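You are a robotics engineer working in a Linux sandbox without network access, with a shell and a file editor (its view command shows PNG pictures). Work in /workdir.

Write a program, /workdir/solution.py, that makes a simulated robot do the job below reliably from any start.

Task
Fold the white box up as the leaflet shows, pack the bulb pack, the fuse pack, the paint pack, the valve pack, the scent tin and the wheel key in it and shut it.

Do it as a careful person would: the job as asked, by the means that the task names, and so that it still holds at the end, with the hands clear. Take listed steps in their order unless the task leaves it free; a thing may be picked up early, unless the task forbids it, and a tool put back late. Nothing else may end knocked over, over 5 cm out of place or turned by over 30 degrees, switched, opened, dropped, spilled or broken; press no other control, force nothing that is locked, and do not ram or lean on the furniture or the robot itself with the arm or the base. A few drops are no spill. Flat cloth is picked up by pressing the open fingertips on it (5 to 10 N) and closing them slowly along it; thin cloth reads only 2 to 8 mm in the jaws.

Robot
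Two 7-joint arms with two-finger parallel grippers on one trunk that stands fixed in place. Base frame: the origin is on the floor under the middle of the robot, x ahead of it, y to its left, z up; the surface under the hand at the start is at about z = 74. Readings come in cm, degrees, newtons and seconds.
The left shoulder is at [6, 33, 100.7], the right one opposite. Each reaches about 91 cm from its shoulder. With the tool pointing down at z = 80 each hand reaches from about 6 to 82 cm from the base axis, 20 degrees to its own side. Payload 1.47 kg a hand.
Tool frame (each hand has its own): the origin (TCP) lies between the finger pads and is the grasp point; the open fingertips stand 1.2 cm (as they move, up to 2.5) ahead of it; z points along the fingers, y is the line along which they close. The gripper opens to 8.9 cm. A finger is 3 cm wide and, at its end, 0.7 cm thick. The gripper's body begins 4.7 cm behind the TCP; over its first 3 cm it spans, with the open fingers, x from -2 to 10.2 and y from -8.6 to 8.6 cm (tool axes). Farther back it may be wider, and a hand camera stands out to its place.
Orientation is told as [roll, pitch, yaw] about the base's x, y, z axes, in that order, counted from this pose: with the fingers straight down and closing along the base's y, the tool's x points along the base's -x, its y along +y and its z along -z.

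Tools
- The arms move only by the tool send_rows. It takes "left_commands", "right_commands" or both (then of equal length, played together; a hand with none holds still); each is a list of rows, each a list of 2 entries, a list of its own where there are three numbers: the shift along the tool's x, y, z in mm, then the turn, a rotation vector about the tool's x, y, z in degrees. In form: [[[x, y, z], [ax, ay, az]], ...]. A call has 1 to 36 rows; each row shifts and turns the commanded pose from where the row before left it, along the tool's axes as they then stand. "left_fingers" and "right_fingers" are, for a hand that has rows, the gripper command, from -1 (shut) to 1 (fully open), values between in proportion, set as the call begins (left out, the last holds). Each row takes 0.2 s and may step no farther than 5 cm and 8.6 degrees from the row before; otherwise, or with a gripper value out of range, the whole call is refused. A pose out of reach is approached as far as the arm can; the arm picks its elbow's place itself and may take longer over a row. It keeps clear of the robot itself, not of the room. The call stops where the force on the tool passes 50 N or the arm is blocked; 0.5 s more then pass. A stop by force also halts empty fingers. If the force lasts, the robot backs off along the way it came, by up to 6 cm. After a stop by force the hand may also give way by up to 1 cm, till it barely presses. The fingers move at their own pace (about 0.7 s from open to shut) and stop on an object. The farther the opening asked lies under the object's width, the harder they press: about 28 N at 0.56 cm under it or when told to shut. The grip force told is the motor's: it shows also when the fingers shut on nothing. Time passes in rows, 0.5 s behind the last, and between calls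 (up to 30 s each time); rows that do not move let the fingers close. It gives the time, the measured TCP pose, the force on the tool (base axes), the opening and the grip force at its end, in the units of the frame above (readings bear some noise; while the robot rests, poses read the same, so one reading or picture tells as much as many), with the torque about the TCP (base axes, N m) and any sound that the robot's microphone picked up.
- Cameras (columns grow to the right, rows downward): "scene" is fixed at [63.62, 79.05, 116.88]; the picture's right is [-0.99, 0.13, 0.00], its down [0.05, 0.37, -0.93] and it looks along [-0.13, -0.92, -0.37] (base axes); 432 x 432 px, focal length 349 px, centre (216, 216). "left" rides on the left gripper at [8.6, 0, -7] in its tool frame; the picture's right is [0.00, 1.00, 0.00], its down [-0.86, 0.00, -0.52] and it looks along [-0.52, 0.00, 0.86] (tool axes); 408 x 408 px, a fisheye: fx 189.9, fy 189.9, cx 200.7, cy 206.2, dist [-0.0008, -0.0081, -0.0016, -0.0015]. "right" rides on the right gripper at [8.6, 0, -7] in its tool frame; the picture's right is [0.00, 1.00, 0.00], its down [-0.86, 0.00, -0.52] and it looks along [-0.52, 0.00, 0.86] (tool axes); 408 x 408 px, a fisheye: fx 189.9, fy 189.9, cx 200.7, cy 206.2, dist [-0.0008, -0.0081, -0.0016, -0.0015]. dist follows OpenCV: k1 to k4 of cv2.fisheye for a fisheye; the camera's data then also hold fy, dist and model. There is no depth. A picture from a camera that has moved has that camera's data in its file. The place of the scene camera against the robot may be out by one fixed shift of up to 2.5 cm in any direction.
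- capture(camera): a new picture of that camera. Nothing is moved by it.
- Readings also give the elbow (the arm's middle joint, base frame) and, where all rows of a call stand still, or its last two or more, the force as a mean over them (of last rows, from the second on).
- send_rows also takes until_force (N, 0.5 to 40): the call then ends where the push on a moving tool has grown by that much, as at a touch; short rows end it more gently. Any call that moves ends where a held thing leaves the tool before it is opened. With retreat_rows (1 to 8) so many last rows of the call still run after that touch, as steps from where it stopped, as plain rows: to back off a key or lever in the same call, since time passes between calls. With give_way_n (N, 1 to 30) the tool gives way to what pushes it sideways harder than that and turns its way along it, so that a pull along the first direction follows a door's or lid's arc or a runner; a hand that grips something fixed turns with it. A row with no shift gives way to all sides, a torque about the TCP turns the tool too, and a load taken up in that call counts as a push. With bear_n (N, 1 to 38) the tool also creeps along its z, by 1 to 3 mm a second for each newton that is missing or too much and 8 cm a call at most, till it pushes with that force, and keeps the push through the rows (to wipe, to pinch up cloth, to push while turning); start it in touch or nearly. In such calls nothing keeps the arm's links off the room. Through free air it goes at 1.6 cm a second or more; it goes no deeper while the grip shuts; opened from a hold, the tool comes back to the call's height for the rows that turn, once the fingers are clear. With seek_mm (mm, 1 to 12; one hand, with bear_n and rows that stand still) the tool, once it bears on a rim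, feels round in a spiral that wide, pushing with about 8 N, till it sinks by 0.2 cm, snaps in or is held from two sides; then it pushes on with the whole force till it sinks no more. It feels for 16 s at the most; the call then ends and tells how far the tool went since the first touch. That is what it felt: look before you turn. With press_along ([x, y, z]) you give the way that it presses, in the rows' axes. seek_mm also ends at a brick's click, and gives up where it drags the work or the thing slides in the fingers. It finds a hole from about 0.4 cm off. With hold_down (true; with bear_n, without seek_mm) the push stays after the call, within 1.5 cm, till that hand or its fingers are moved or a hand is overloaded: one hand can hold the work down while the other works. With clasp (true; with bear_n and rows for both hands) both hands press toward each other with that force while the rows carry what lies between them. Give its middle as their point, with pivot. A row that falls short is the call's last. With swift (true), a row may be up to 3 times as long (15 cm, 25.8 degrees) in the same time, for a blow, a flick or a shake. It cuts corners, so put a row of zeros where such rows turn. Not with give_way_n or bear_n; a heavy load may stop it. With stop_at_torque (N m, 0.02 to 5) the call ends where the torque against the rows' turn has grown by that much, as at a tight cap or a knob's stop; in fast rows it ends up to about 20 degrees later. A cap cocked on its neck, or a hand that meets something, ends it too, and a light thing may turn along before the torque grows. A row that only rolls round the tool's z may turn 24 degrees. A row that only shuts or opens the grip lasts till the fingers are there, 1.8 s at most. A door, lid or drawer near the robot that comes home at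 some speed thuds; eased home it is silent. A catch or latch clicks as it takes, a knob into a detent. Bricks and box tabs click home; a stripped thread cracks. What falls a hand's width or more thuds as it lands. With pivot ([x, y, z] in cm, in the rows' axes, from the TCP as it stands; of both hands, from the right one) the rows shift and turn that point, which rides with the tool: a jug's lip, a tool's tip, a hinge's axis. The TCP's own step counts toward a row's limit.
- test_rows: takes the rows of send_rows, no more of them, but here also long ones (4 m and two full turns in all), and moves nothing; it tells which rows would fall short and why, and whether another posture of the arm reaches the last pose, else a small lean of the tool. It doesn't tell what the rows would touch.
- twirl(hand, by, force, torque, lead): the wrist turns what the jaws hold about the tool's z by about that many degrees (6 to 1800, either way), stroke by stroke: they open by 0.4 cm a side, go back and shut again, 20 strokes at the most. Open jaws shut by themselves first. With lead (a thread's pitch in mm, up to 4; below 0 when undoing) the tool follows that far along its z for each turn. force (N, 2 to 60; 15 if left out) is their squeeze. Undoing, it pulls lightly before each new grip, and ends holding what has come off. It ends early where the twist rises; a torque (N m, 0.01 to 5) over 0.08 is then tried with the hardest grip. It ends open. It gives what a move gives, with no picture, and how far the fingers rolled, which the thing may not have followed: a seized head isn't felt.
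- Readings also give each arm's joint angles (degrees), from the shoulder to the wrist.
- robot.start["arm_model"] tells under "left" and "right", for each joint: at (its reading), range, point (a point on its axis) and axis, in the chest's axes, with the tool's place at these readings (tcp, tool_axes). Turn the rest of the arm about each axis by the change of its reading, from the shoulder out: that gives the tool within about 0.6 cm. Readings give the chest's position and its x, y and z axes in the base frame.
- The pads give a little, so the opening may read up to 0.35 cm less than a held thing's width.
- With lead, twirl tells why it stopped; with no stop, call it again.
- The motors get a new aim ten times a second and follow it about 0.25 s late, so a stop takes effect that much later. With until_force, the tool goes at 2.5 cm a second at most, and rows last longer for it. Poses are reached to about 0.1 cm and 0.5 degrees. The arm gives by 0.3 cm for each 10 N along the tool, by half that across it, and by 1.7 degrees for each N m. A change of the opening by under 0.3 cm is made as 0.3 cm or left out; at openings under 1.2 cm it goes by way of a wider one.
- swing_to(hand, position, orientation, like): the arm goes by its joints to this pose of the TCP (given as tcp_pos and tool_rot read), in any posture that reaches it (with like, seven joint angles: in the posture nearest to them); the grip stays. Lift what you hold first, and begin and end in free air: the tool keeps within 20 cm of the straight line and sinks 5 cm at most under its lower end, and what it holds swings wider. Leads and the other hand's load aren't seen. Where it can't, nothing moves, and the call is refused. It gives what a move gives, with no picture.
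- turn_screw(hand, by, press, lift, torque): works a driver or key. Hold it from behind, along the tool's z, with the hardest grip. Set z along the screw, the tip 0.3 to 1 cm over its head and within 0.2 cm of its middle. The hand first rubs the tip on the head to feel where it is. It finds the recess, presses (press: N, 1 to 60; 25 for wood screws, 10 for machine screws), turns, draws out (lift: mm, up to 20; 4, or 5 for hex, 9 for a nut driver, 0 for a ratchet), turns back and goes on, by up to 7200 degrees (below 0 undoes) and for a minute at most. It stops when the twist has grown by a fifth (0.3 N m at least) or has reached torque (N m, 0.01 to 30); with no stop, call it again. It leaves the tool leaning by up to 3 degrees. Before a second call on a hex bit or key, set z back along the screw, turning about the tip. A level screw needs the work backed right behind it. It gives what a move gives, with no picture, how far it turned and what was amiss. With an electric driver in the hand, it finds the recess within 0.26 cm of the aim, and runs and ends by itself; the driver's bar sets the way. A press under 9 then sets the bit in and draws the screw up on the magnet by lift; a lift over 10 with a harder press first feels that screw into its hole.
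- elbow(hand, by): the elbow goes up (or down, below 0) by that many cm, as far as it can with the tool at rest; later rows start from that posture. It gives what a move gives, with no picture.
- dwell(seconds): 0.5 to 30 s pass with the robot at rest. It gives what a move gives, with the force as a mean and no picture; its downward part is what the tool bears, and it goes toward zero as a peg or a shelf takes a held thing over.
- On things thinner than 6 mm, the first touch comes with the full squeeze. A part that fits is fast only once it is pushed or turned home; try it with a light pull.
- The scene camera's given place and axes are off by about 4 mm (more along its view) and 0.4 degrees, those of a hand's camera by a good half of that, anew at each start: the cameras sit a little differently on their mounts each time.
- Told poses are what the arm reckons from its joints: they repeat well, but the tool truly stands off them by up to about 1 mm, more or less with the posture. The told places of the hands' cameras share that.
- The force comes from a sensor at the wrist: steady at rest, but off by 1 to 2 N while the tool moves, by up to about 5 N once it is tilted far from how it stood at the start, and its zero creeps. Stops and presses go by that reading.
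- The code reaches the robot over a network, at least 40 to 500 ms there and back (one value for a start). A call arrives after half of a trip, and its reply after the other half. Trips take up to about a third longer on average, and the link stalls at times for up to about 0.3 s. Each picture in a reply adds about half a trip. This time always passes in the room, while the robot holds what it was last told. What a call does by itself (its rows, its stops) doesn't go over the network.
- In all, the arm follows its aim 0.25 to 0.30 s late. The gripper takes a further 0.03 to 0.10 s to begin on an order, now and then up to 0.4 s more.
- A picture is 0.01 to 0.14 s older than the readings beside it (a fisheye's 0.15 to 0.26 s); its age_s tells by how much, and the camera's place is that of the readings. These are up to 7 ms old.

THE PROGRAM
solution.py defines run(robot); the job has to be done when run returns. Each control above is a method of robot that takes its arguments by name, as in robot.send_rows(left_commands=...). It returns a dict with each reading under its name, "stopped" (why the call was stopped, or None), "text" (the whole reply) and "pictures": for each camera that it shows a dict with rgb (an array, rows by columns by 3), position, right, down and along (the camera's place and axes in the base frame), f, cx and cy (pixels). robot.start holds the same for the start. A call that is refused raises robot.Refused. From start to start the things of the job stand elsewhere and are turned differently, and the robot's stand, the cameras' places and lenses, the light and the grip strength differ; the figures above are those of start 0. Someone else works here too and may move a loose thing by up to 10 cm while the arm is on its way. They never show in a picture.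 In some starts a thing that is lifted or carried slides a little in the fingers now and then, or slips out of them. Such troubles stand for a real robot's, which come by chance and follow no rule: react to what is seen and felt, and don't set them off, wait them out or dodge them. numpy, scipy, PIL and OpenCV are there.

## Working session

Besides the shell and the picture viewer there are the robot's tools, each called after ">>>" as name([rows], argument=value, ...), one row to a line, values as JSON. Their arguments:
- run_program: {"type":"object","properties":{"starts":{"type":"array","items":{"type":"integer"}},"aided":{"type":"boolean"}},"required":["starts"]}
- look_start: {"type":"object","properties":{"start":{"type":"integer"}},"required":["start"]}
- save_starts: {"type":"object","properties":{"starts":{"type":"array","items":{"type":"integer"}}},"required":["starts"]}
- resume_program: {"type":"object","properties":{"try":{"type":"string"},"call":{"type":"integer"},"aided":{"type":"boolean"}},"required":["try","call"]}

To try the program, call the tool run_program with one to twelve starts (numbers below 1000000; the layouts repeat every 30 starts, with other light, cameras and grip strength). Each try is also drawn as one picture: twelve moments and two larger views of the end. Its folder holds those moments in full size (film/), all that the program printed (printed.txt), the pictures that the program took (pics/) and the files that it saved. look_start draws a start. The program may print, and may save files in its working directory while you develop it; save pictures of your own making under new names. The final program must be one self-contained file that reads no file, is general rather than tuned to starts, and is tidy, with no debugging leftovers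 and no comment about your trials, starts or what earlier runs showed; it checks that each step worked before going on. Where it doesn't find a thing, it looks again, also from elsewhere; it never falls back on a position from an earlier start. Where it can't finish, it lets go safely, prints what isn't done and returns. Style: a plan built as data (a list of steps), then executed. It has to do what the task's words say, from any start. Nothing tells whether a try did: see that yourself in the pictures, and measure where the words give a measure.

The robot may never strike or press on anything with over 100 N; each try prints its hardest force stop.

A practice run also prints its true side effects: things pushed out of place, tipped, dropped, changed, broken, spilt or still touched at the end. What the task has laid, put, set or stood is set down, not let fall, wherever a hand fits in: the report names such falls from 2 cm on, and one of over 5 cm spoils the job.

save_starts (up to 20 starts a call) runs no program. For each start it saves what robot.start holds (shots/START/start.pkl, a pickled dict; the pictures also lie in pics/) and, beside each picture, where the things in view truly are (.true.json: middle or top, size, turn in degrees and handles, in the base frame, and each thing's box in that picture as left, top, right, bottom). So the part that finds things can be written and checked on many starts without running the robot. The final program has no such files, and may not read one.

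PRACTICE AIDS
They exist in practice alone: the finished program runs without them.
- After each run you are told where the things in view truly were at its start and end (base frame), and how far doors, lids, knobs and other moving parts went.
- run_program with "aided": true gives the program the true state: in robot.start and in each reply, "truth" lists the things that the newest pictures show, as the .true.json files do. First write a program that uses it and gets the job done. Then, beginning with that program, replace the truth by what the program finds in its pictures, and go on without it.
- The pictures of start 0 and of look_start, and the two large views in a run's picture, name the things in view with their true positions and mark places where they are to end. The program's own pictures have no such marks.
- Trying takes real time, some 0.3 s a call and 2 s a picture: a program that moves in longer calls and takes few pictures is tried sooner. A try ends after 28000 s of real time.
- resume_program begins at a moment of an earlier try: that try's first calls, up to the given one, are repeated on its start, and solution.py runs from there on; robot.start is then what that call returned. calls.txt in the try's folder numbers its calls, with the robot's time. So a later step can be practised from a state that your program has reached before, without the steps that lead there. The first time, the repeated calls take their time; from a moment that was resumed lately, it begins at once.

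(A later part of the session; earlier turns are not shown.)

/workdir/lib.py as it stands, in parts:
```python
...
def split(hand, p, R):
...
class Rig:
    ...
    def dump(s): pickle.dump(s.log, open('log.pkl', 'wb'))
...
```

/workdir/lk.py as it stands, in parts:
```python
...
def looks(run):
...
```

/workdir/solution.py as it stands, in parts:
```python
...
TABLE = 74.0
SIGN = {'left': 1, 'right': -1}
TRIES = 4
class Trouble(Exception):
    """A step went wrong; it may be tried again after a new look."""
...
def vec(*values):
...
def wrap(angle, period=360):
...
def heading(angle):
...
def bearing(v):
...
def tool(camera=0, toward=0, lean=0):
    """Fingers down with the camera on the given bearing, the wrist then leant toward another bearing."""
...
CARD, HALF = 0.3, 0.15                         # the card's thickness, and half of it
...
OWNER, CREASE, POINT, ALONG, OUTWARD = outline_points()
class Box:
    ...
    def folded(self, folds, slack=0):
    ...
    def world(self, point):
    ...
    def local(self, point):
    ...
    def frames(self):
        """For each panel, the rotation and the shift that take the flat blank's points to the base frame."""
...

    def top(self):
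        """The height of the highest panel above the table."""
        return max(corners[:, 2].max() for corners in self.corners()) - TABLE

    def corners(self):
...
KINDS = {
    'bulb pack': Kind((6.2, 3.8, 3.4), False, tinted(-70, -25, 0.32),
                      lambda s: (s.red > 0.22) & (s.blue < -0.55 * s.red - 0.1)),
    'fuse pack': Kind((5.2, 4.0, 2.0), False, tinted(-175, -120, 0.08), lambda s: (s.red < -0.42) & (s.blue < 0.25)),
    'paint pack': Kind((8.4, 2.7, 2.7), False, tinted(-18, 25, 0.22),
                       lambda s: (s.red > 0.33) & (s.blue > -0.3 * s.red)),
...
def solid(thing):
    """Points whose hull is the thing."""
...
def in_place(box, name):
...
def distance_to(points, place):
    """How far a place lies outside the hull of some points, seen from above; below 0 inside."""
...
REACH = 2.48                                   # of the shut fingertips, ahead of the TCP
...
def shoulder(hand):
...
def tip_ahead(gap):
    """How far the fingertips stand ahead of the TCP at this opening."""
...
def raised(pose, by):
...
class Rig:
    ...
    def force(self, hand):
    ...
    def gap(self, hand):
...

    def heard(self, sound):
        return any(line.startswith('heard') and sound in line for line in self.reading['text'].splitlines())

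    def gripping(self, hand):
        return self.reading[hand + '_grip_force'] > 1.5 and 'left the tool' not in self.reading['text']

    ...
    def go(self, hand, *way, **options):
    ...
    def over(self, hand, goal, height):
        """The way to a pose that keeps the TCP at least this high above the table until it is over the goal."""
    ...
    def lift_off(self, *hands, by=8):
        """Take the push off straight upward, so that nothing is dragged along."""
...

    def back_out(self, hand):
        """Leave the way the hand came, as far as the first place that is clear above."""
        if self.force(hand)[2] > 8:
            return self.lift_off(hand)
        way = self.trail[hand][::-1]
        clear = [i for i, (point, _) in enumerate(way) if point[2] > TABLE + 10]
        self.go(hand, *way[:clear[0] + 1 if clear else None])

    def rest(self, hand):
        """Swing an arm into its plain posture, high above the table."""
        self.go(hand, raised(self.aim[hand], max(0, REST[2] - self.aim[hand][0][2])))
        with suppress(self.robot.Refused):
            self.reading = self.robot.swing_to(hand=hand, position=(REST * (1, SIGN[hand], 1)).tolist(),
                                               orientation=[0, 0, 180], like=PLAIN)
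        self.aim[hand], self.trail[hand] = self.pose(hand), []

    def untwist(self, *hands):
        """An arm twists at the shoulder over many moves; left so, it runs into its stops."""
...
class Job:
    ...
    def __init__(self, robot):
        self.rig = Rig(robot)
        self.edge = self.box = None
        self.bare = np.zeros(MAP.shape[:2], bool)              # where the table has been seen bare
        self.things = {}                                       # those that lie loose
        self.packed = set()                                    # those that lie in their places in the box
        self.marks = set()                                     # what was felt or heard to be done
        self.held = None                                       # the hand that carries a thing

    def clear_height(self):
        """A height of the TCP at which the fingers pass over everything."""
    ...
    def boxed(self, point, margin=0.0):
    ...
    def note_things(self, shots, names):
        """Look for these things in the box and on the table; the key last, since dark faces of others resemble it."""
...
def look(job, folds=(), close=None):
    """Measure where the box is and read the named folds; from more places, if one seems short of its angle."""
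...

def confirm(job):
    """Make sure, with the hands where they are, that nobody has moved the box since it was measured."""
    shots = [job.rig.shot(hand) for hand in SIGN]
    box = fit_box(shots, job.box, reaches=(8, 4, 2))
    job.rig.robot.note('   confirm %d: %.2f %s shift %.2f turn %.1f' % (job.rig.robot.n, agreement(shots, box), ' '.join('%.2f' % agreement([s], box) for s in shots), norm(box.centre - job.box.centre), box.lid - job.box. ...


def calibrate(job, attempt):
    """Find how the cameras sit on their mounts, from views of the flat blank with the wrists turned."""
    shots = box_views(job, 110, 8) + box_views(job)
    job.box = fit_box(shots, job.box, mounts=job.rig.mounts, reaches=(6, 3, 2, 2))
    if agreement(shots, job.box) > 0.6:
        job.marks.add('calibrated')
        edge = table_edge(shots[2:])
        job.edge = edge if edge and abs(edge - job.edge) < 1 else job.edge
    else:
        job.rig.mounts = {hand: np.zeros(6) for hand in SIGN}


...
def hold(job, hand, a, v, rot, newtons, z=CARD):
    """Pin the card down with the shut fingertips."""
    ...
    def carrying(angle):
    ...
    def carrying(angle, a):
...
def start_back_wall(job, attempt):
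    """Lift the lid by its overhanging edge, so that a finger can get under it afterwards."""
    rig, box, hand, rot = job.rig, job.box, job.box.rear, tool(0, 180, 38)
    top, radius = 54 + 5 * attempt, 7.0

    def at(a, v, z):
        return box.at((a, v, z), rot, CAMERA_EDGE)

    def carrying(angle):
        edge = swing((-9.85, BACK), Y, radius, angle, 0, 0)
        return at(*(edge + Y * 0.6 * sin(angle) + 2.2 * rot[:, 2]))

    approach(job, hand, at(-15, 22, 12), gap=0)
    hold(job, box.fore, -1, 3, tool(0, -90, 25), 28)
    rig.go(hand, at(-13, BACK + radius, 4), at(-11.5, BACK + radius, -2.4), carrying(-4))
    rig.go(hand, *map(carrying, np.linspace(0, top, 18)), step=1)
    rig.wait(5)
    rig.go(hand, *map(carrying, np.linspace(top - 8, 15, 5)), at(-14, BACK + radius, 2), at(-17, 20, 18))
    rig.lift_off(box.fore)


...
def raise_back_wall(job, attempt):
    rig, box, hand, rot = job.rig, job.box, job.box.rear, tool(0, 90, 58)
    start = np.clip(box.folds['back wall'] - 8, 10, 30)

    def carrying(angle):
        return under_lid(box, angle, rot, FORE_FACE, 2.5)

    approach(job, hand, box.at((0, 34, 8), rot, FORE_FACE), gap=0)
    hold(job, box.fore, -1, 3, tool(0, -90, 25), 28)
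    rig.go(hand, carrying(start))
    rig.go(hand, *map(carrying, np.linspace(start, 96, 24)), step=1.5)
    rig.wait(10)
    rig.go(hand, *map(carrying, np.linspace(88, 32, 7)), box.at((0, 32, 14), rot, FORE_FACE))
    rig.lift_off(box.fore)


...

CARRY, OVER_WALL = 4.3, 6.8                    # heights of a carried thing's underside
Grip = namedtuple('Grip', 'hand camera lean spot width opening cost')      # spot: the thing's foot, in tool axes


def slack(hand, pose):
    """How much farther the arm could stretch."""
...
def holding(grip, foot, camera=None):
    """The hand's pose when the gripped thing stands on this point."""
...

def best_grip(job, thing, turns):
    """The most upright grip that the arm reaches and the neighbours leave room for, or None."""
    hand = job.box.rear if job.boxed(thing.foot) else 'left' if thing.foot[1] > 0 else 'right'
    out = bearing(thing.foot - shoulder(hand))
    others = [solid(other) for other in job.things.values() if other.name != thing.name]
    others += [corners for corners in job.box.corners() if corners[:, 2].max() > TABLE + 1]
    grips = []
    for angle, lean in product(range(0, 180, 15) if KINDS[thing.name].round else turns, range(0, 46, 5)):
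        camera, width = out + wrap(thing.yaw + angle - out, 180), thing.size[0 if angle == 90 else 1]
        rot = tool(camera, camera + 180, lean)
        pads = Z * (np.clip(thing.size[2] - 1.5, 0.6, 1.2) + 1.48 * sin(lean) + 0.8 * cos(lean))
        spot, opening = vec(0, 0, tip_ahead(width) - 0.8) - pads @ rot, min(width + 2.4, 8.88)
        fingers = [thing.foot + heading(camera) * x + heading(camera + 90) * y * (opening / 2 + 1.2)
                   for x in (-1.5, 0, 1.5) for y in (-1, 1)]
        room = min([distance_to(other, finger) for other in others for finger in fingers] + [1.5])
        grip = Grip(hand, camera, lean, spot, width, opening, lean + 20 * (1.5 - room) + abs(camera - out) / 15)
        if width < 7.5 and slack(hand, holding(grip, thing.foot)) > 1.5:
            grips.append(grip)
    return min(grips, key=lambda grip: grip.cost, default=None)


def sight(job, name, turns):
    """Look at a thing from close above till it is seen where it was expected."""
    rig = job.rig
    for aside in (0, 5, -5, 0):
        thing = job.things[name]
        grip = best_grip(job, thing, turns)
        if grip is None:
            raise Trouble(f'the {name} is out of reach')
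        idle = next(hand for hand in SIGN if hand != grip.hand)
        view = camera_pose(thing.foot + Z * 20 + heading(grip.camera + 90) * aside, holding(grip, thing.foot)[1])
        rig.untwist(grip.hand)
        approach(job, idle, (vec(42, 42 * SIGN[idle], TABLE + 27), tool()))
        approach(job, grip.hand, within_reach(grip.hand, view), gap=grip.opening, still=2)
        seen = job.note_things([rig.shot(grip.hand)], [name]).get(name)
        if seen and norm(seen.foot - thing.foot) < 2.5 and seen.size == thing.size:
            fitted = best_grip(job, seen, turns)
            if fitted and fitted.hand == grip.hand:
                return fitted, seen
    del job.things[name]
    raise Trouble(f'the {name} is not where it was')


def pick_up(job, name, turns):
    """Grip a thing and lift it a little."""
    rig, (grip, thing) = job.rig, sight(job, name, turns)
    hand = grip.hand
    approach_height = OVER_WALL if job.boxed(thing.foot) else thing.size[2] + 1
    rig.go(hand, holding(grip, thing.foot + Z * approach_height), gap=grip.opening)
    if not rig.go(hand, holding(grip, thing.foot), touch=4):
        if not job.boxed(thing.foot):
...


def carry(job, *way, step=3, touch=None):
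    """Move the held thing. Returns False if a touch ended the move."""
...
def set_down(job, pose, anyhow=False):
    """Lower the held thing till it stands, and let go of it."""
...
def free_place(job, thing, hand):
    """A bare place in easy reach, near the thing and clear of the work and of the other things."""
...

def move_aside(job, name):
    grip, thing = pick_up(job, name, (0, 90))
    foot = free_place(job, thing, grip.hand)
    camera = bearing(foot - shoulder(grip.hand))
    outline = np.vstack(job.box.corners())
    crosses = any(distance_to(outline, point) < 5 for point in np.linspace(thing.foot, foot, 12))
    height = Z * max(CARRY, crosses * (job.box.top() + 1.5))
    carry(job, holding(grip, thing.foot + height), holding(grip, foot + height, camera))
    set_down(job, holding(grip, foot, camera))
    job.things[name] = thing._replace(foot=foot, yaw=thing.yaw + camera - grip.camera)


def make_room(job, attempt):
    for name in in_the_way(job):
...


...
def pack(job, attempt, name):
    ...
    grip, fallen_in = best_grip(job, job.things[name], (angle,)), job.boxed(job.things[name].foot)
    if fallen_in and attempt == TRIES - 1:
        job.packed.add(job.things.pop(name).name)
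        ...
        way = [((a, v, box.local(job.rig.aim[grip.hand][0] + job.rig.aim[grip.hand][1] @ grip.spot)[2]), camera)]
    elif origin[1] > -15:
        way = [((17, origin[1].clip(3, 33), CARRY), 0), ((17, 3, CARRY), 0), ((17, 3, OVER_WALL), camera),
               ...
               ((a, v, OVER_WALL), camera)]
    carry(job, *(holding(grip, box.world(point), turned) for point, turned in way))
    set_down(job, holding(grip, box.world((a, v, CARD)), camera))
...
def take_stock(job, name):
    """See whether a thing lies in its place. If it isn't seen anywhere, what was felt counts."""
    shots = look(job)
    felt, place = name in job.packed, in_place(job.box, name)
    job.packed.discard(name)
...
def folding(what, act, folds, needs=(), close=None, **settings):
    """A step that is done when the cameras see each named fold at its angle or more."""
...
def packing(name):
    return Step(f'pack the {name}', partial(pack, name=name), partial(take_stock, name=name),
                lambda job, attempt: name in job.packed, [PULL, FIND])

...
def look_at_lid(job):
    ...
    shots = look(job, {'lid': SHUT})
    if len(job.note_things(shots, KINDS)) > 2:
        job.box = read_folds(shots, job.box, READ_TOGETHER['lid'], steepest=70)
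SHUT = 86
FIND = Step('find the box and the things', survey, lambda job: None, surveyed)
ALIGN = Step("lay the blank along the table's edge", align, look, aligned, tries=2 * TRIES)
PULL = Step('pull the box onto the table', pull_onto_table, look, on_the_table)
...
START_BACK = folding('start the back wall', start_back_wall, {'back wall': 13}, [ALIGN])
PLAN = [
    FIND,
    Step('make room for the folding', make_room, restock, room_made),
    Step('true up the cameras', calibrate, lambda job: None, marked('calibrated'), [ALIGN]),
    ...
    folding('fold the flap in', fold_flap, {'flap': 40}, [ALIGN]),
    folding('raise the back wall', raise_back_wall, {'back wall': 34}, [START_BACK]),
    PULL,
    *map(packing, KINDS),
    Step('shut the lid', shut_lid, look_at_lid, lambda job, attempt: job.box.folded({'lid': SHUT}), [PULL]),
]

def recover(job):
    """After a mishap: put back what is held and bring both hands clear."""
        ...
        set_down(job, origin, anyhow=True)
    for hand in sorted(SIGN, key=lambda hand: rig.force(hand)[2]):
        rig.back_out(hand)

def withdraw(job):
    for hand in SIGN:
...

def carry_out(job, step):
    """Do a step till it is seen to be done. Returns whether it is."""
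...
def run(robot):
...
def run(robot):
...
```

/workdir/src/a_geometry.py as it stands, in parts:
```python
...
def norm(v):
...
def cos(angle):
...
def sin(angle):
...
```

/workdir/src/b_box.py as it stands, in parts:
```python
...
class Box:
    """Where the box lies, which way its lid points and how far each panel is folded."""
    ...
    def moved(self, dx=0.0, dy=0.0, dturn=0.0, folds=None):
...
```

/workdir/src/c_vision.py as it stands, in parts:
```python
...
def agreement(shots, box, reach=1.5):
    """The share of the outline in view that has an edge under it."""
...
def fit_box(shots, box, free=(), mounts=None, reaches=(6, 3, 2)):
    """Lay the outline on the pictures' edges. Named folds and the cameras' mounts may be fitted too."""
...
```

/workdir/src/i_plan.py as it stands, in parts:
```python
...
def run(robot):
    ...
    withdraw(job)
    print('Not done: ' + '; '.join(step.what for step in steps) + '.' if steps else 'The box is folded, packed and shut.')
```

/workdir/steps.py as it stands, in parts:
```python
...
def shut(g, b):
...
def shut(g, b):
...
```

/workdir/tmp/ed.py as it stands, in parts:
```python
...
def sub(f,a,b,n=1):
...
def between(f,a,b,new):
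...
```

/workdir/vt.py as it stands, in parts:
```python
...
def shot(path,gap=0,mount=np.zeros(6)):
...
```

```bash
cd /workdir && cat dev_tail.py build.py tmp/ed.py sm.py lg.sh; ls; ls runs 2>/dev/null | tail -20
```

```text
# ======================= DEV =======================
import pickle, base64, time as _time
np.set_printoptions(precision=2, suppress=True, linewidth=200)
SH = {'base': 'B', 'front wall': 'FW', 'wall top': 'WT', 'inner wall': 'IW', 'back wall': 'BW', 'lid': 'LID', 'flap': 'FL', 'far side': 'fS', 'near side': 'nS', 'far front ear': 'fFE', 'near front ear': 'nFE', 'far back ear': 'fBE', 'near back ear': 'nBE', 'far wing': 'fW', 'near wing': 'nW'}
class Spy:
    def __init__(s, robot):
        s.r, s.n, s.start, s.Refused = robot, 0, robot.start, robot.Refused
        s.T, s.fresh, s.log, s.t, s.looks = {}, {}, [], 0, []
        s.eat(robot.start)
    def eat(s, r):
        for t in r.get('truth', []): s.T[t['name']] = t; s.fresh[t['name']] = s.n
        s.t = r.get('t', s.t)
    def __getattr__(s, name):
        def call(**kw):
            r = getattr(s.r, name)(**kw); s.n += 1; s.eat(r)
            msg = ' / '.join(l for l in r['text'].split('\n') if not l.startswith(('t:', 'left_', 'right_', 'chest', 'stops so far', 'left joints allow', 'right joints allow', 'picture')))
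            if name != 'capture':
                s.log.append(f"{s.n} t={s.t:.0f} " + ' | '.join(f"{h[0]}{'*' if h + '_commands' in kw else ''} p{r[h+'_tcp_pos']} F{r[h+'_contact_force']} g{r[h+'_finger_gap']}/{r[h+'_grip_force']}" for h in SIGN) + ' ' + msg[:250] + ' ## ' + name + ' '.join(f" {h[0]}J{[round(q) for q in r[h + '_joint angles']]} E{[round(q) for q in r[h + '_elbow']]}" for h in SIGN))
                if msg and 'left the tool' not in msg and not ('until_force' in kw and ('as much as was asked' in msg or 'no touch' in msg) and ' / ' not in msg): s.note('  !! %d %s' % (s.n, msg[:200]))
            else: s.log.append(f"{s.n} capture {kw}"); s.caps.append(s.n)
            return r
        return call
    def note(s, text): s.log.append(text); s.notes.append(text)
    notes = []; caps = []
def true_folds(spy, box):
    out = {}
    for n in NAMES[1:]:
        k = n.replace('far', 'right' if box.side > 0 else 'left').replace('near', 'left' if box.side > 0 else 'right').replace('wing', 'lid wing').replace('flap', 'lid flap')
        if 'white box ' + k in spy.T and spy.fresh['white box ' + k] >= spy.caps[-2]: out[n] = spy.T['white box ' + k]['now']
    return out
_last = {}
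def changed(n, seen, true):
    old = _last.get(n, (0, 0)); new = (seen, old[1] if true is None else true)
    if abs(new[0] - old[0]) > 3 or abs(new[1] - old[1]) > 3: _last[n] = new; return True
def report(job, spy):
    b = job.box
    if b is None: return ''
    t = true_folds(spy, b); s = ''
    if 'white box' in spy.T:
        w = spy.T['white box']; e = b.centre[:2] - w['centre'][:2]; s = 'ERR%s %.1f tilt%s ' % (e, wrap(b.lid - 90 - w['yaw']), w['tilt']) if norm(e) > 0.25 or w['tilt'] else ''
    return '(%.1f %.1f %.1f) ' % (b.centre[0] - job.edge, b.centre[1], b.lid) + s + ' '.join(f"{SH[n]}={b.folds[n]:.0f}" + (f"/{t[n]:.0f}" if n in t else '') for n in NAMES[1:] if (b.folds[n] > 3 or abs(t.get(n, 0)) > 3) and changed(n, b.folds[n], t.get(n)))
_look, _play = look, box_views
def box_views(job, *a):
    shots = _play(job, *a); job.last_shots = shots; job.last_caps = job.rig.robot.caps[-2:]; return shots
def run(robot):
    spy = Spy(robot); job = Job(spy); first = 0; states = {}; job.last_shots = []
    if RESUME:
        st = pickle.loads(base64.b64decode(RESUME)); first = st['step']
        job.edge, job.marks, job.rig.mounts, job.bare = st['edge'], st['marks'], st['mounts'], np.unpackbits(st['bare'])[:job.bare.size].reshape(job.bare.shape) > 0
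        job.box = Box(*st['box']); job.things = {t[0]: Thing(*t) for t in st['things']}; job.packed = {t if isinstance(t, str) else t[0] for t in st['packed']}
    else: withdraw(job)
    def wrapped(step, number):
        def act(job, attempt):
            if number not in states and job.box:
                states[number] = dict(step=number, call=spy.n, edge=job.edge, marks=set(job.marks), mounts=dict(job.rig.mounts), bare=np.packbits(job.bare), box=(*job.box.centre[:2], job.box.lid, dict(job.box.folds)), things=[tuple(t) for t in job.things.values()], packed=list(job.packed))
            spy.log.append(f'--- {number} {step.what} #{attempt}')
            try: step.act(job, attempt)
            except Trouble as e: spy.note(f'  TROUBLE at {spy.n}: {e}'); raise
        def observe(job):
            before = job.box; job.last_shots = []
            try: step.observe(job)
            except Trouble as e: spy.note(f'  TROUBLE (look) at {spy.n}: {e}'); raise
            finally:
                if job.last_shots and before: spy.looks.append(dict(step=number, what=step.what, caps=job.last_caps, packed=list(job.packed), call=spy.n, before=(*before.centre[:2], before.lid, dict(before.folds)), after=(*job.box.centre[:2], job.box.lid, dict(job.box.folds)), truth=true_folds(spy, job.box), T=dict(spy.T), mounts=dict(job.rig.mounts), edge=job.edge, hands=[s.hand for s in job.last_shots]))
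                ag = ' ag%.2f ' % agreement(job.last_shots, job.box) if job.last_shots else ' '
                spy.note(f'[{number} c{spy.n} t{spy.t:.0f}] {step.what[:20]}{ag}' + report(job, spy) + ('' if not job.packed else ' in:' + ','.join(n[0] for n in job.packed)))
        return step._replace(act=act, observe=observe, needs=[wrapped(n, number) for n in step.needs])
    result = 'ALL DONE'
    import builtins; out = builtins.print; globals()['print'] = lambda *a: None
    try:
        for number, step in list(enumerate(PLAN))[first:STOP]:
            if not carry_out(job, wrapped(step, number)): result = f'FAILED at {number} {step.what}'; break
        if STOP is None: withdraw(job)
    except Exception:
        import traceback; result = traceback.format_exc()
    open('notes.txt', 'w').write('\n'.join(spy.notes + [result]) + '\n'); open('log.txt', 'w').write('\n'.join(spy.log) + '\n')
    pickle.dump(dict(states=states, looks=spy.looks), open('dev.pkl', 'wb'))
    out(result, 't=%.0f' % spy.t, 'troubles', sum('TROUBLE' in n for n in spy.notes))
"""python build.py [final | stop=N | run=DIR step=N]"""
import sys,glob,pickle,base64
A=dict(a.split('=') if '=' in a else (a,1) for a in sys.argv[1:])
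s=''.join(open(f).read() for f in sorted(glob.glob('/workdir/src/*.py')))
if 'final' not in A:
    R=None
    if 'run' in A:
        d=glob.glob('/workdir/runs/'+A['run']+'*')[0]; st=pickle.load(open(d+'/dev.pkl','rb'))['states'][int(A['step'])]
        if 'call' in A:
            l=[l for l in pickle.load(open(d+'/dev.pkl','rb'))['looks'] if l['call']==int(A['call'])][0]; st.update(box=l['after'],call=l['call'])
        R=base64.b64encode(pickle.dumps(st)).decode(); print('resume',d.split('/')[-1],'call',st['call'])
    s+=open('/workdir/dev_tail.py').read()+f"\nRESUME={R!r}\nSTOP={A.get('stop')}\n"
    if 'extra' in A: s+=open(A['extra']).read()
open('/workdir/solution.py','w').write(s); exec(s,{'__name__':'x'})
import re
def sub(f,a,b,n=1):
    f='/workdir/'+f; s=open(f).read(); assert s.count(a)>=1,(f,a); assert n==0 or s.count(a)==n,(f,a,s.count(a)); open(f,'w').write(s.replace(a,b))
def between(f,a,b,new):
    f='/workdir/'+f; s=open(f).read(); i=s.index(a); j=s.index(b,i) if b else len(s); open(f,'w').write(s[:i]+new+s[j:])
A,B,C,D,E,F,G,H,I=['src/'+n+'.py' for n in 'a_geometry b_box c_vision d_things e_rig f_look g_fold h_pack i_plan'.split()]
"""compact summary of runs: repeated steps, troubles, joint extremes"""
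import sys,glob,re,numpy as np
for a in sys.argv[1:]:
  for d in sorted(glob.glob('/workdir/runs/'+a+'*')):
    try: N=open(d+'/notes.txt').read().strip().split('\n')
    except Exception: print(d,'no notes'); continue
    seq=[]
    for l in N:
        m=re.match(r'\[(\d+) c(\d+) t\d+\] (\w+)',l)
        if m: seq.append(m[1]+{'lay':'a','start':'s'}.get(m[3],''))
        elif 'TROUBLE' in l: seq.append('<'+l.split('at ',1)[1][:60]+'>')
    J=np.array([[int(x) for x in m.split(',')] for m in re.findall(r'J\[([^\]]*)\]',open(d+'/log.txt').read())])
    print(d.split('/')[-1],N[-1][:40],'|',' '.join(seq),'| Jmax',np.abs(J).max(0), 'swings',open(d+'/log.txt').read().count('## swing_to'))
#!/bin/bash
# lg.sh run from to [j]
awk -v a=$2 -v b=$3 '($1+0>=a && $1+0<=b)' /workdir/runs/$1*/log.txt | if [ -z "$4" ]; then sed 's/ ## .*//'; else cat; fi | sed 's/stopped in row \([0-9]*\)[^:]*: the force on the tool changed.*got/touch\1/; s/; the commanded pose is now the measured one//' | cut -c1-${W:-230}
build.py
camlib.py
dev.py
dev_collect.py
dev_tail.py
e1.py
e2.py
e3.py
e4.py
e5.py
e6.py
f1.py
f2.py
f3.py
f4.py
f5.py
f6.py
f7.py
jl.sh
layouts.pkl
layouts.py
lg.sh
lib.py
lk.py
mont.py
pics
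pv.py
runs
shots
sm.py
solution.py
src
start0
steps.py
t.py
tmp
vt.py
051_start0
052_start30
052_start31
052_start32
052_start33
052_start34
052_start35
052_start44
052_start49
053_start35
054_start35
055_start19
056_start31
056_start36
056_start37
056_start38
056_start39
056_start40
056_start44
056_start49
```

```bash
cd /workdir && cp -r src tmp/src_bak3 && cat tmp/reg.py; cat lk.py | head -40; grep -h confirm runs/056_start31/notes.txt | head -30; ls runs/056_start31 runs/056_start31/pics | head -20; nproc
```

```text
exec(open('/workdir/lk.py').read())
import sys
from multiprocessing import Pool
s=open('/workdir/src/f_look.py').read(); exec(s[s.index('ROLLED ='):s.index('VIEWS')]); exec(s[s.index('def measure_box'):s.index('def look(')])
CH={'fold the far side':[('far side',)],'fold the near side':[('near side',)],'turn the back':[('far back ear',),('near back ear',)],'turn the front':[('far front ear',),('near front ear',)],'crease':[('front wall','wall top')],'raise the front':[('front wall','wall top')],'fold the far wing':[('far wing',)],'fold the near wing':[('near wing',)],'fold the flap':[('flap',)],'start the back':[('back wall',)],'raise the back':[('back wall',)],'shut':[('back wall','lid')]}
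def one(run):
    L,P=looks(run); out=[]; fix={}
    for l in L:
        ch=[c for k,c in CH.items() if l['what'].startswith(k)]
        if not ch or (ONLY and l['step'] not in ONLY): continue
        b=Box(*l['before']).moved(folds={k:v for k,v in fix.items() if l['before'][3][k]>104}); b=measure_box(l['shots'](),b,[c[-1] for c in ch[0]]); fix=b.folds
        out.append(f"{l['step']}:"+','.join(f"{b.folds[n]:.0f}"+(f"/{l['truth'][n]:.0f}" if n in l['truth'] else '') for c in ch[0] for n in c))
    return run+' '+' '.join(out)
ONLY=[int(a) for a in sys.argv[1:] if a.isdigit() and len(a)<3]
runs=[d.split('/')[-1] for a in sys.argv[1:] if len(a)>=3 for d in sorted(glob.glob('/workdir/runs/'+a+'*'))]
with Pool(2) as p:
    for r in p.imap(one,runs): print(r,flush=True)
exec(open('/workdir/vt.py').read())
import glob,re
def looks(run):
    d=glob.glob('/workdir/runs/'+run+'*')[0]; D=pickle.load(open(d+'/dev.pkl','rb'))
    caps=[int(l.split()[0]) for l in open(d+'/log.txt') if ' capture ' in l]
    pics=sorted([f for f in glob.glob(d+'/pics/*.png') if not f.split('/')[-1].startswith('000_')],key=lambda f:int(f.split('/')[-1].split('_')[0]))
    P=dict(zip(caps,pics)) if len(caps)==len(pics) else dict(zip(caps,pics[-len(caps):]))
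    for l in D['looks']:
        c=[k for k in caps if k<=l['call']]
        l['pics']=[P[k] for k in (c[-2:] if 'caps' not in l else l['caps'])]
        l['shots']=lambda l=l:[shot(p,0,l['mounts']['left' if 'left' in p.split('/')[-1] else 'right']) for p in l['pics']]
    return D['looks'],P
   confirm 28: 0.93 0.82 0.89 shift 0.32 turn 0.2
   confirm 36: 0.89 0.79 0.89 shift 0.14 turn 0.1
   confirm 55: 0.96 0.93 0.92 shift 0.12 turn 0.1
   confirm 69: 0.86 0.83 0.83 shift 0.10 turn 0.1
   confirm 88: 0.82 0.83 0.73 shift 0.08 turn 0.2
   confirm 105: 0.75 0.72 0.75 shift 0.04 turn 0.0
   confirm 123: 0.62 0.66 0.59 shift 0.10 turn 0.1
   confirm 141: 0.68 0.64 0.71 shift 0.07 turn 0.1
   confirm 149: 0.74 0.77 0.64 shift 0.21 turn 0.3
   confirm 162: 0.57 0.41 0.57 shift 0.20 turn 0.6
   confirm 177: 0.71 0.59 0.74 shift 0.07 turn 0.1
   confirm 192: 0.79 0.60 0.87 shift 0.15 turn 0.3
   confirm 232: 0.73 0.72 0.71 shift 0.56 turn 0.2
   confirm 242: 0.58 0.58 0.54 shift 0.08 turn 0.1
   confirm 250: 0.66 0.76 0.56 shift 0.12 turn -0.0
   confirm 262: 0.66 0.69 0.59 shift 0.11 turn -0.6
   confirm 277: 0.62 0.61 0.59 shift 0.18 turn -0.3
   confirm 298: 0.70 0.64 0.82 shift 0.17 turn -0.1
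   confirm 318: 0.56 0.50 0.83 shift 0.23 turn 0.0
   confirm 337: 0.72 0.70 0.72 shift 0.09 turn -0.0
   confirm 352: 0.63 0.65 0.53 shift 0.25 turn 0.1
   confirm 511: 0.77 0.69 0.78 shift 0.11 turn 0.3
runs/056_start31:
calls.txt
dev.pkl
film
film.png
log.txt
notes.txt
pics
printed.txt
solution.py

runs/056_start31/pics:
000_left.json
000_left.png
000_right.json
000_right.png
000_scene.json
000_scene.png
008_left.json
008_left.png
2
```

```bash
cd /workdir && cat vt.py; cat > tmp/t30.py <<'E'
exec(open('/workdir/lk.py').read())
from multiprocessing import Pool
def one(run):
    L,P=looks(run); rng=np.random.default_rng(1); out=[]
    d=glob.glob('/workdir/runs/'+run+'*')[0]
    for line in open(d+'/notes.txt'):
        m=re.match(r'\s+confirm (\d+): ([\d.]+)',line)
        if not m: continue
        n=int(m[1]); prev=[l for l in L if l['call']<n]
        nxt=[l for l in L if l['call']>n]
        if not prev: continue
        l=prev[-1]; b=Box(*l['after'])
        sh=[shot(P[k],0,l['mounts']['left' if 'left' in P[k].split('/')[-1] else 'right']) for k in (n-1,n)]
        def ev(b):
            f=fit_box(sh,b,reaches=(8,4,2)); return agreement(sh,f),norm(f.centre-b.centre),abs(f.lid-b.lid)
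        res=[ev(b)]
        for k in range(4):
            r=rng.uniform(2,10); a=rng.uniform(0,360) if k<3 else rng.choice([0,90,180,270])+rng.uniform(-4,4)
            res.append(ev(b.moved(r*cos(a),r*sin(a),rng.uniform(-3,3) if k<3 else 0)))
        out.append((nxt[0]['step'],n,res))
    return out
runs=[d.split('/')[-1] for d in sorted(glob.glob('/workdir/runs/056*'))][:4]
with Pool(2) as p: R=sum(p.map(one,runs),[])
pickle.dump(R,open('/workdir/tmp/t30.pkl','wb'))
for st in sorted({r[0] for r in R}):
    A=np.array([r[2] for r in R if r[0]==st])
    mv=A[:,1:].reshape(-1,3); small=(mv[:,1]<1.3)&(mv[:,2]<2.5)
    print(st,'unmoved min %.2f'%A[:,0,0].min(),'moved: n',len(mv),'small-fit',small.sum(),'ag pct',np.percentile(mv[small,0],[50,90,100]).round(2))
E
time python tmp/t30.py
```

```text
import json,pickle,time
for f in ('a_geometry','b_box','c_vision','d_things'): exec(open(f'/workdir/src/{f}.py').read())
from PIL import Image
np.set_printoptions(precision=2,suppress=True,linewidth=200)
def shot(path,gap=0,mount=np.zeros(6)):
    c=json.load(open(path.replace('.png','.json'))); c['rgb']=np.array(Image.open(path).convert('RGB'))
    return Shot('left' if 'left' in path else 'right',c,gap,mount)
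def overlay(s,box,k=2):
    im=cv2.resize(np.uint8(s.rgb*(0.6+0.4*s.usable[...,None])),None,fx=k,fy=k,interpolation=cv2.INTER_CUBIC)[...,::-1].copy()
    if box is not None:
        i,f,uv,n=outline_in(s,box); st=edge_matches(s,box,1.5)[4]
        for p,q in zip(uv,st): cv2.circle(im,tuple(np.int32(np.round((p*k+(k-1)/2)*4))),4,(0,200,0) if q>0.45 else (0,0,255),-1,cv2.LINE_AA,2)
    return im
def sheet(ims,cols,out='/workdir/tmp/m.png'):
    ims=list(ims); ims+=[np.zeros_like(ims[0])]*(-len(ims)%cols)
    cv2.imwrite(out,np.vstack([np.hstack(ims[i:i+cols]) for i in range(0,len(ims),cols)]))
2 unmoved min 0.81 moved: n 16 small-fit 5 ag pct [0.25 0.38 0.38]
3 unmoved min 0.85 moved: n 32 small-fit 4 ag pct [0.23 0.26 0.26]
4 unmoved min 0.79 moved: n 16 small-fit 4 ag pct [0.24 0.27 0.28]
5 unmoved min 0.72 moved: n 16 small-fit 1 ag pct [0.1 0.1 0.1]
6 unmoved min 0.60 moved: n 16 small-fit 9 ag pct [0.25 0.36 0.41]
7 unmoved min 0.52 moved: n 32 small-fit 14 ag pct [0.18 0.27 0.27]
8 unmoved min 0.66 moved: n 24 small-fit 17 ag pct [0.22 0.3  0.32]
9 unmoved min 0.74 moved: n 16 small-fit 5 ag pct [0.25 0.27 0.28]
10 unmoved min 0.66 moved: n 16 small-fit 7 ag pct [0.2  0.24 0.24]
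11 unmoved min 0.57 moved: n 48 small-fit 23 ag pct [0.09 0.17 0.22]
12 unmoved min 0.58 moved: n 24 small-fit 10 ag pct [0.25 0.33 0.33]
13 unmoved min 0.55 moved: n 16 small-fit 8 ag pct [0.22 0.25 0.26]
14 unmoved min 0.51 moved: n 32 small-fit 17 ag pct [0.18 0.22 0.24]
22 unmoved min 0.54 moved: n 16 small-fit 11 ag pct [0.37 0.45 0.47]
real	0m29.713s
user	0m57.213s
sys	0m0.298s
```

```bash
cd /workdir && grep -h "shut the lid" runs/05[0-6]*/notes.txt | cut -c1-110; cat > tmp/e40.py <<'E'
exec(open('tmp/ed.py').read())
sub(B,'''    def top(self):''','''    def rim(self):
        """The outline's points in the base frame."""
        rots, shifts = self.frames()
        return np.einsum('nij,nj->ni', rots[OWNER], POINT) + shifts[OWNER]

    def top(self):''')
sub(B,"return max(corners[:, 2].max() for corners in self.corners()) - TABLE","return self.rim()[:, 2].max() - TABLE")
between(E,"    def heard(self, sound):","    def gripping","")
between(E,"    def back_out(self, hand):","    def rest(self",'''    def pressing(self, hand):
        return hand in self.pushes or self.force(hand)[2] > 8

    def back_out(self, hand, height):
        """Leave the way the hand came, as far as the first place at this height."""
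        if self.pressing(hand):
            return self.lift_off(hand)
        way = self.trail[hand][::-1]
        clear = [i for i, (point, _) in enumerate(way) if point[2] > TABLE + height - 0.5]
        self.go(hand, *way[:clear[0] + 1 if clear else None])

''')
sub(F,'''        self.held = None                                       # the hand that carries a thing
''','''        self.held = None                                       # the hand that carries a thing
        self.doubts = []                                       # where a hand stood when the box seemed moved
''')
between(F,"def confirm(job):","def calibrate",'''def confirm(job, hand):
    """Make sure, with the hands where they are, that nobody has moved the box since it was measured."""
    here = job.rig.pose(hand)[0]
    if any(norm(here - place) < 0.6 for place in job.doubts):              # a full look has cleared that doubt
        return
    shots = [job.rig.shot(camera) for camera in SIGN]
    box = fit_box(shots, job.box, reaches=(8, 4, 2))
    if agreement(shots, box) < 0.4 or norm(box.centre - job.box.centre) > 1.3 or abs(box.lid - job.box.lid) > 2.5:
        job.doubts.append(here)
        raise Trouble('the box seems to have been moved')


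''')
sub(G,"confirm(job)","confirm(job, hand)",2)
sub(G,'''    start = np.clip(box.folds['back wall'] - 8, 10, 30)
''','''    start = np.clip(box.folds['back wall'] - 8, 10, 30)
    under_finger = KINDS['fuse pack'].size[2] if 'fuse pack' in job.packed else 0
''')
sub(G,'''    hold(job, box.fore, -1, 3, tool(0, -90, 25), 28)
    rig.go(hand, carrying(start))''','''    hold(job, box.fore, -1, 3.5, tool(0, -90, 25), 28, z=CARD + under_finger)
    rig.go(hand, carrying(start))''')
sub(H,'''CARRY, OVER_WALL = 4.3, 6.8                    # heights of a carried thing's underside
''','''CARRY, OVER_WALL = 4.3, 6.8                    # heights of a carried thing's underside
LANE, BEFORE, BEHIND = 17, -15, 33             # a thing is carried round the box at this a and these v
# Fingers, links and body of a hand: where each begins along z, its span along x, its width beyond the gap.
HAND_PARTS = ((REACH, -1.5, 1.5, 1.2), (-2, -2, 2, 3), (-4.7, -4, 10.2, 4.2))
''')
sub(H,'''def best_grip(job, thing, turns):''','''def room_for_hand(points, pose, gap):
    """How far some points stay from a hand that comes down to this pose."""
    x, y, z = ((points - pose[0]) @ pose[1]).T
    return np.min([np.max([z - front, back - x, x - ahead, np.abs(y) - gap / 2 - width], 0)
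                   for front, back, ahead, width in HAND_PARTS], initial=10)


def best_grip(job, thing, turns):''')
between(H,"    others = [solid(other) for other in job.things.values() if other.name != thing.name]","    return min(grips, key",'''    others = [solid(other) for other in job.things.values() if other.name != thing.name]
    others += [solid(in_place(job.box, name)) for name in job.packed]
    rim = job.box.rim()
    rim, grips = rim[rim[:, 2] > TABLE + 1], []
    for angle, lean in product(range(0, 180, 15) if KINDS[thing.name].round else turns, range(0, 46, 5)):
        camera, width = out + wrap(thing.yaw + angle - out, 180), thing.size[0 if angle == 90 else 1]
        rot = tool(camera, camera + 180, lean)
        pads = Z * (np.clip(thing.size[2] - 1.5, 0.6, 1.2) + 1.48 * sin(lean) + 0.8 * cos(lean))
        spot, opening = vec(0, 0, tip_ahead(width) - 0.8) - pads @ rot, min(width + 2.4, 8.88)
        pose = thing.foot - rot @ spot, rot
        fingers = [thing.foot + heading(camera) * x + heading(camera + 90) * y * (opening / 2 + 1.2)
                   for x in (-1.5, 0, 1.5) for y in (-1, 1)]
        room = min(1.5, room_for_hand(rim, pose, opening), *(distance_to(*pair) for pair in product(others, fingers)))
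        cost = lean + 20 * (1.5 - room) + abs(camera - out) / 15
        if width < 7.5 and slack(hand, pose) > 1.5:
            grips.append(Grip(hand, camera, lean, spot, width, opening, cost))
''')
sub(H,'''        rig.untwist(grip.hand)
''','''        if min(distance_to(job.box.rim(), point) for point in (view[0], thing.foot)) < 9:
            view = raised(view, max(0, job.box.top() - 7.5))
        rig.untwist(grip.hand)
''')
sub(H,'''    approach_height = OVER_WALL if job.boxed(thing.foot) else thing.size[2] + 1
    rig.go(hand, holding(grip, thing.foot + Z * approach_height), gap=grip.opening)
''','''    above = holding(grip, thing.foot + Z * (OVER_WALL if job.boxed(thing.foot) else thing.size[2] + 1))
    rig.go(hand, *rig.over(hand, above, rig.aim[hand][0][2] - TABLE), gap=grip.opening)
''')
between(H,"def move_aside(job, name):","def make_room",'''def move_aside(job, name):
    box, (grip, thing) = job.box, pick_up(job, name, (0, 90))
    foot = free_place(job, thing, grip.hand)
    camera, way = bearing(foot - shoulder(grip.hand)), []
    if box.top() > 2 and any(distance_to(box.rim(), point) < 5 for point in np.linspace(thing.foot, foot, 12)):
        way = [holding(grip, box.world((LANE, box.local(end)[1].clip(BEFORE, BEHIND), CARRY)), 0)
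               for end in (thing.foot, foot)]
    carry(job, *way, holding(grip, foot + Z * CARRY, camera))
    set_down(job, holding(grip, foot, camera))
    job.things[name] = thing._replace(foot=foot, yaw=thing.yaw + camera - grip.camera)


''')
sub(H,"if fallen_in and attempt == TRIES - 1:","if fallen_in and attempt >= 3:                             # it can't be set right, but it is inside")
between(H,"    elif origin[1] > -15:","    carry(job, *(holding",'''    elif origin[1] > BEFORE:
        way = [((LANE, origin[1].clip(3, BEHIND), CARRY), 0), ((LANE, 3, CARRY), 0), ((LANE, 3, OVER_WALL), camera),
               ((a, v, OVER_WALL), camera)]
    else:
        way = [((origin[0].clip(-5, 12), BEFORE, z), camera) for z in (CARRY, OVER_WALL)]
        way += [((a, v, OVER_WALL), camera)]
''')
sub(H,"    shots = look(job)\n","    shots = look(job, {'back wall': 30})\n")
sub(I,"[PULL, FIND])","[PULL, FIND], 6)")
sub(I,"make_room, restock, room_made)","make_room, restock, room_made, tries=8)")
sub(I,"tries=2 * TRIES","tries=8")
sub(I,'''PLAN = [
''','''RAISE_BACK = folding('raise the back wall', raise_back_wall, {'back wall': 34}, [START_BACK])
PLAN = [
''')
sub(I,'''    folding('raise the back wall', raise_back_wall, {'back wall': 34}, [START_BACK]),
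''','''    RAISE_BACK,
''')
sub(I,"lambda job, attempt: job.box.folded({'lid': SHUT}), [PULL]),","lambda job, attempt: job.box.folded({'lid': SHUT}),\n         [PULL, RAISE_BACK]),")
sub(I,"    if len(job.note_things(shots, KINDS)) > 2:","    if len(job.note_things(shots, KINDS)) > 2 or agreement(shots, job.box) < 0.5:")
between(I,"    for hand in sorted(SIGN, key=lambda hand: rig.force","def withdraw",'''    for hand in sorted(SIGN, key=rig.pressing):
        rig.back_out(hand, job.clear_height())


''')
between(I,"def carry_out(job, step):","def run(robot)",'''def goes_through(job, step, stage, *arguments):
    """Run one stage of a step, and recover if it meets with trouble."""
    job.rig.trail.update({hand: [] for hand in SIGN if hand != job.held})
    try:
        stage(job, *arguments)
        return True
    except Trouble as trouble:
        print(f'While trying to {step.what}: {trouble}.')
    with suppress(Trouble):
        recover(job)
    return False


def carry_out(job, step):
    """Do a step till it is seen to be done. Returns whether it is."""
    for attempt in range(step.tries):
        if step.done(job, attempt):
            return True
        if not all(carry_out(job, needed) for needed in step.needs):
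            return False
        goes_through(job, step, step.act, attempt)
        if not any(goes_through(job, step, step.observe) for _ in range(2)):
            return False
    return step.done(job, step.tries)


''')
E
python tmp/e40.py && python build.py final && python -m pyflakes solution.py; awk 'length>120' solution.py
```

```text
[22 c530 t1185] shut the lid ag0.88 (11.5 -9.1 89.9) BW=88 LID=94/95 FL=50/85 in:b,f,p,v,s,w
[22 c492 t1306] shut the lid ag0.96 (11.6 9.0 -90.3) BW=88 LID=93/95 FL=51/85 in:b,f,p,v,s,w
[22 c515 t1123] shut the lid ag0.87 (11.6 -9.1 90.2) BW=89 LID=94/95 FL=49/85 in:b,f,p,v,s,w
[22 c477 t1046] shut the lid ag0.87 (11.6 -9.0 89.8) BW=88 LID=94/94 FL=50/86 in:b,f,p,v,s,w
[22 c598 t1552] shut the lid ag0.90 (11.7 -8.9 89.3) BW=87 LID=95/95 FL=49/85 in:b,f,p,v,s,w
[22 c533 t1134] shut the lid ag0.87 (11.7 -8.9 89.6) BW=87 LID=95/95 FL=68/85 in:v,s,b,p,w,f
[22 c608 t1174] shut the lid ag0.08 (4.8 10.1 86.8) ERR[ -0.42 -15.83] -25.2 tilt31 BW=91/57 LID=70/-8 FL=84/7
[22 c698 t1351] shut the lid ag0.41 (8.8 14.8 33.5) ERR[-3.15  8.33] -76.5 tilt0 BW=88/26 LID=89/-22 FL=100/55
[22 c537 t1071] shut the lid ag0.89 (11.6 -9.0 90.1) BW=88 LID=94/94 FL=70/85 in:f,v,w,b,p,s
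[22 c561 t1142] shut the lid ag0.87 (11.6 -8.8 89.9) BW=87 LID=94/95 FL=49/85 fBE=83 in:w,s,p,b,v,f
[22 c600 t1197] shut the lid ag0.83 (11.7 -9.1 89.8) BW=89 LID=88/94 FL=62/86 in:w,v,f,p,s,b
[22 c502 t1161] shut the lid ag0.87 (11.6 -8.9 90.1) BW=87 LID=94/94 FL=61/85 fBE=83 in:b,w,v,p,f,s
[22 c550 t1100] shut the lid ag0.96 (11.7 9.0 -90.1) BW=89 LID=93/95 FL=50/85 in:b,p,f,v,w,s
[22 c590 t1234] shut the lid ag0.86 (11.7 -8.9 90.1) BW=88 LID=94/95 FL=70/85 in:b,w,f,v,s,p
    print('Not done: ' + '; '.join(step.what for step in steps) + '.' if steps else 'The box is folded, packed and shut.')
python3.13: No module named pyflakes
```

```bash
cd /workdir && python - <<'E'
exec(open('tmp/ed.py').read())
sub(I,"agreement(shots, job.box) < 0.5:","agreement(shots, job.box) < 0.6:")
sub(I,'''    print('Not done: ' + '; '.join(step.what for step in steps) + '.' if steps else 'The box is folded, packed and shut.')''','''    undone = '; '.join(step.what for step in steps)
    print(f'Not done: {undone}.' if undone else 'The box is folded, packed and shut.')
''')
E
tail -c 300 src/i_plan.py; python build.py run=056_start36 step=19 call=477
```

```text
def run(robot):
    job, steps = Job(robot), list(PLAN)
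    withdraw(job)
    while steps and carry_out(job, steps[0]):
        del steps[0]
    withdraw(job)
    undone = '; '.join(step.what for step in steps)
    print(f'Not done: {undone}.' if undone else 'The box is folded, packed and shut.')

resume 056_start36 call 477
```

>>> resume_program(try="056_start36", call=477, aided=true)

```text
start 36: the program ran to its end; ended at 1197 s after 142 calls; force stops 0; side effects: none; picture: runs/057_start36/film.png
truly, at the start (base frame, cm): white box middle [61.3, 2.9, 74.1], turned -23.0 degrees; bulb pack middle [68.7, -33.4, 75.7], turned -169.0 degrees; white box inside top [61.3, 3.1, 74.3], turned -23.0 degrees; fuse pack middle [49.6, -23.8, 75.0], turned 19.0 degrees; paint pack middle [54.1, -40.2, 75.3], turned 73.0 degrees; valve pack middle [65.2, 52.1, 75.1], turned -35.0 degrees; scent tin middle [71.4, 36.8, 75.3], turned 44.0 degrees; wheel key middle [48.5, 43.8, 75.8], turned -66.0 degrees; white box left lid wing middle [58.9, 26.7, 74.1], turned to 0.0 degrees (shut 90.0, open 0.0); white box inner wall middle [55.0, -11.8, 74.1], turned to 0.0 degrees (shut 90.0, open 0.0); white box left front ear middle [45.5, -2.0, 74.1], turned to -0.0 degrees (shut 90.0, open 0.0); white box wall top middle [56.0, -9.3, 74.1], turned to -0.0 degrees (shut 90.0, open 0.0); white box lid flap middle [73.2, 30.7, 74.1], turned to 0.0 degrees (shut 90.0, open 0.0); white box lid middle [69.4, 21.9, 74.1], turned to 0.0 degrees (shut 90.0, open 0.0); white box left back ear middle [53.9, 17.5, 74.1], turned to 0.0 degrees (shut 90.0, open 0.0); white box front wall middle [57.1, -6.8, 74.1], turned to -0.0 degrees (shut 90.0, open 0.0)
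truly, at the end (base frame, cm): white box inside top [52.9, -8.7, 74.3], turned 0.0 degrees; white box wall top middle [52.9, -16.8, 79.0], turned to 89.2 degrees (shut 90.0, open 0.0); white box front wall middle [52.9, -17.1, 76.6], turned to 89.4 degrees (shut 90.0, open 0.0); white box inner wall middle [52.9, -16.4, 76.6], turned to 89.9 degrees (shut 90.0, open 0.0); white box lid flap middle [52.9, -15.9, 76.4], turned to 85.0 degrees (shut 90.0, open 0.0); white box lid middle [52.9, -8.2, 78.6], turned to 94.7 degrees (shut 90.0, open 0.0); white box left lid wing middle [43.2, -8.4, 76.8], turned to 89.2 degrees (shut 90.0, open 0.0); white box left side middle [42.7, -8.9, 76.6], turned to 89.6 degrees (shut 90.0, open 0.0); white box right lid wing middle [62.6, -8.5, 76.8], turned to 91.0 degrees (shut 90.0, open 0.0); white box right side middle [63.1, -8.9, 76.6], turned to 89.6 degrees (shut 90.0, open 0.0); white box back wall middle [52.9, -0.7, 76.6], turned to 87.5 degrees (shut 90.0, open 0.0)
truly, parts that move: white box left lid wing turns from 90 (shut) to 0 (open) degrees: 0 at the start, 0 to 149.6 on the way, 89.2 at the end; white box inner wall turns from 90 (shut) to 0 (open) degrees: 0 at the start, 0 to 109.1 on the way, 89.9 at the end; white box left front ear turns from 90 (shut) to 0 (open) degrees: -0 at the start, -9.3 to 140.4 on the way, 89.6 at the end; white box wall top turns from 90 (shut) to 0 (open) degrees: -0 at the start, -0 to 98.6 on the way, 89.2 at the end; white box lid flap turns from 90 (shut) to 0 (open) degrees: 0 at the start, 0 to 105.4 on the way, 85 at the end; white box lid turns from 90 (shut) to 0 (open) degrees: 0 at the start, -1.6 to 94.7 on the way, 94.7 at the end; white box left back ear turns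 from 90 (shut) to 0 (open) degrees: 0 at the start, -9.2 to 140.9 on the way, 89.5 at the end; white box front wall turns from 90 (shut) to 0 (open) degrees: -0 at the start, -0 to 91.8 on the way, 89.4 at the end
ALL DONE t=1197 troubles 2
```

```bash
cd /workdir && cat runs/057_start36/notes.txt
```

```text
  TROUBLE at 18: the valve pack is not where it was
[19 c23 t980] pack the valve pack ag0.65 (11.7 -8.9 89.9) FW=90/89 WT=90/89 IW=90/90 BW=41 FL=57/57 fS=90 fFE=90 fBE=85 fW=93 nS=90/89 nFE=90/90 nBE=84/85 nW=85/89 in:p,b,f
  TROUBLE at 31: a thing slipped out of the fingers
[19 c45 t1010] pack the valve pack ag0.71 (11.7 -8.9 89.8) fFE=90/90 fW=93/91 in:p,b,f
[19 c60 t1042] pack the valve pack ag0.68 (11.7 -8.8 89.8)  in:p,b,f,v
[20 c75 t1077] pack the scent tin ag0.66 (11.7 -8.8 89.8) fBE=89 in:s,p,b,v,f
[21 c109 t1134] pack the wheel key ag0.77 (11.7 -8.8 89.8) fS=90/89 in:s,p,b,v,f,w
[22 c138 t1188] shut the lid ag0.86 (11.7 -8.8 89.7) BW=87 LID=95/95 FL=68/85 fBE=85 in:s,p,b,v,f,w
ALL DONE
```

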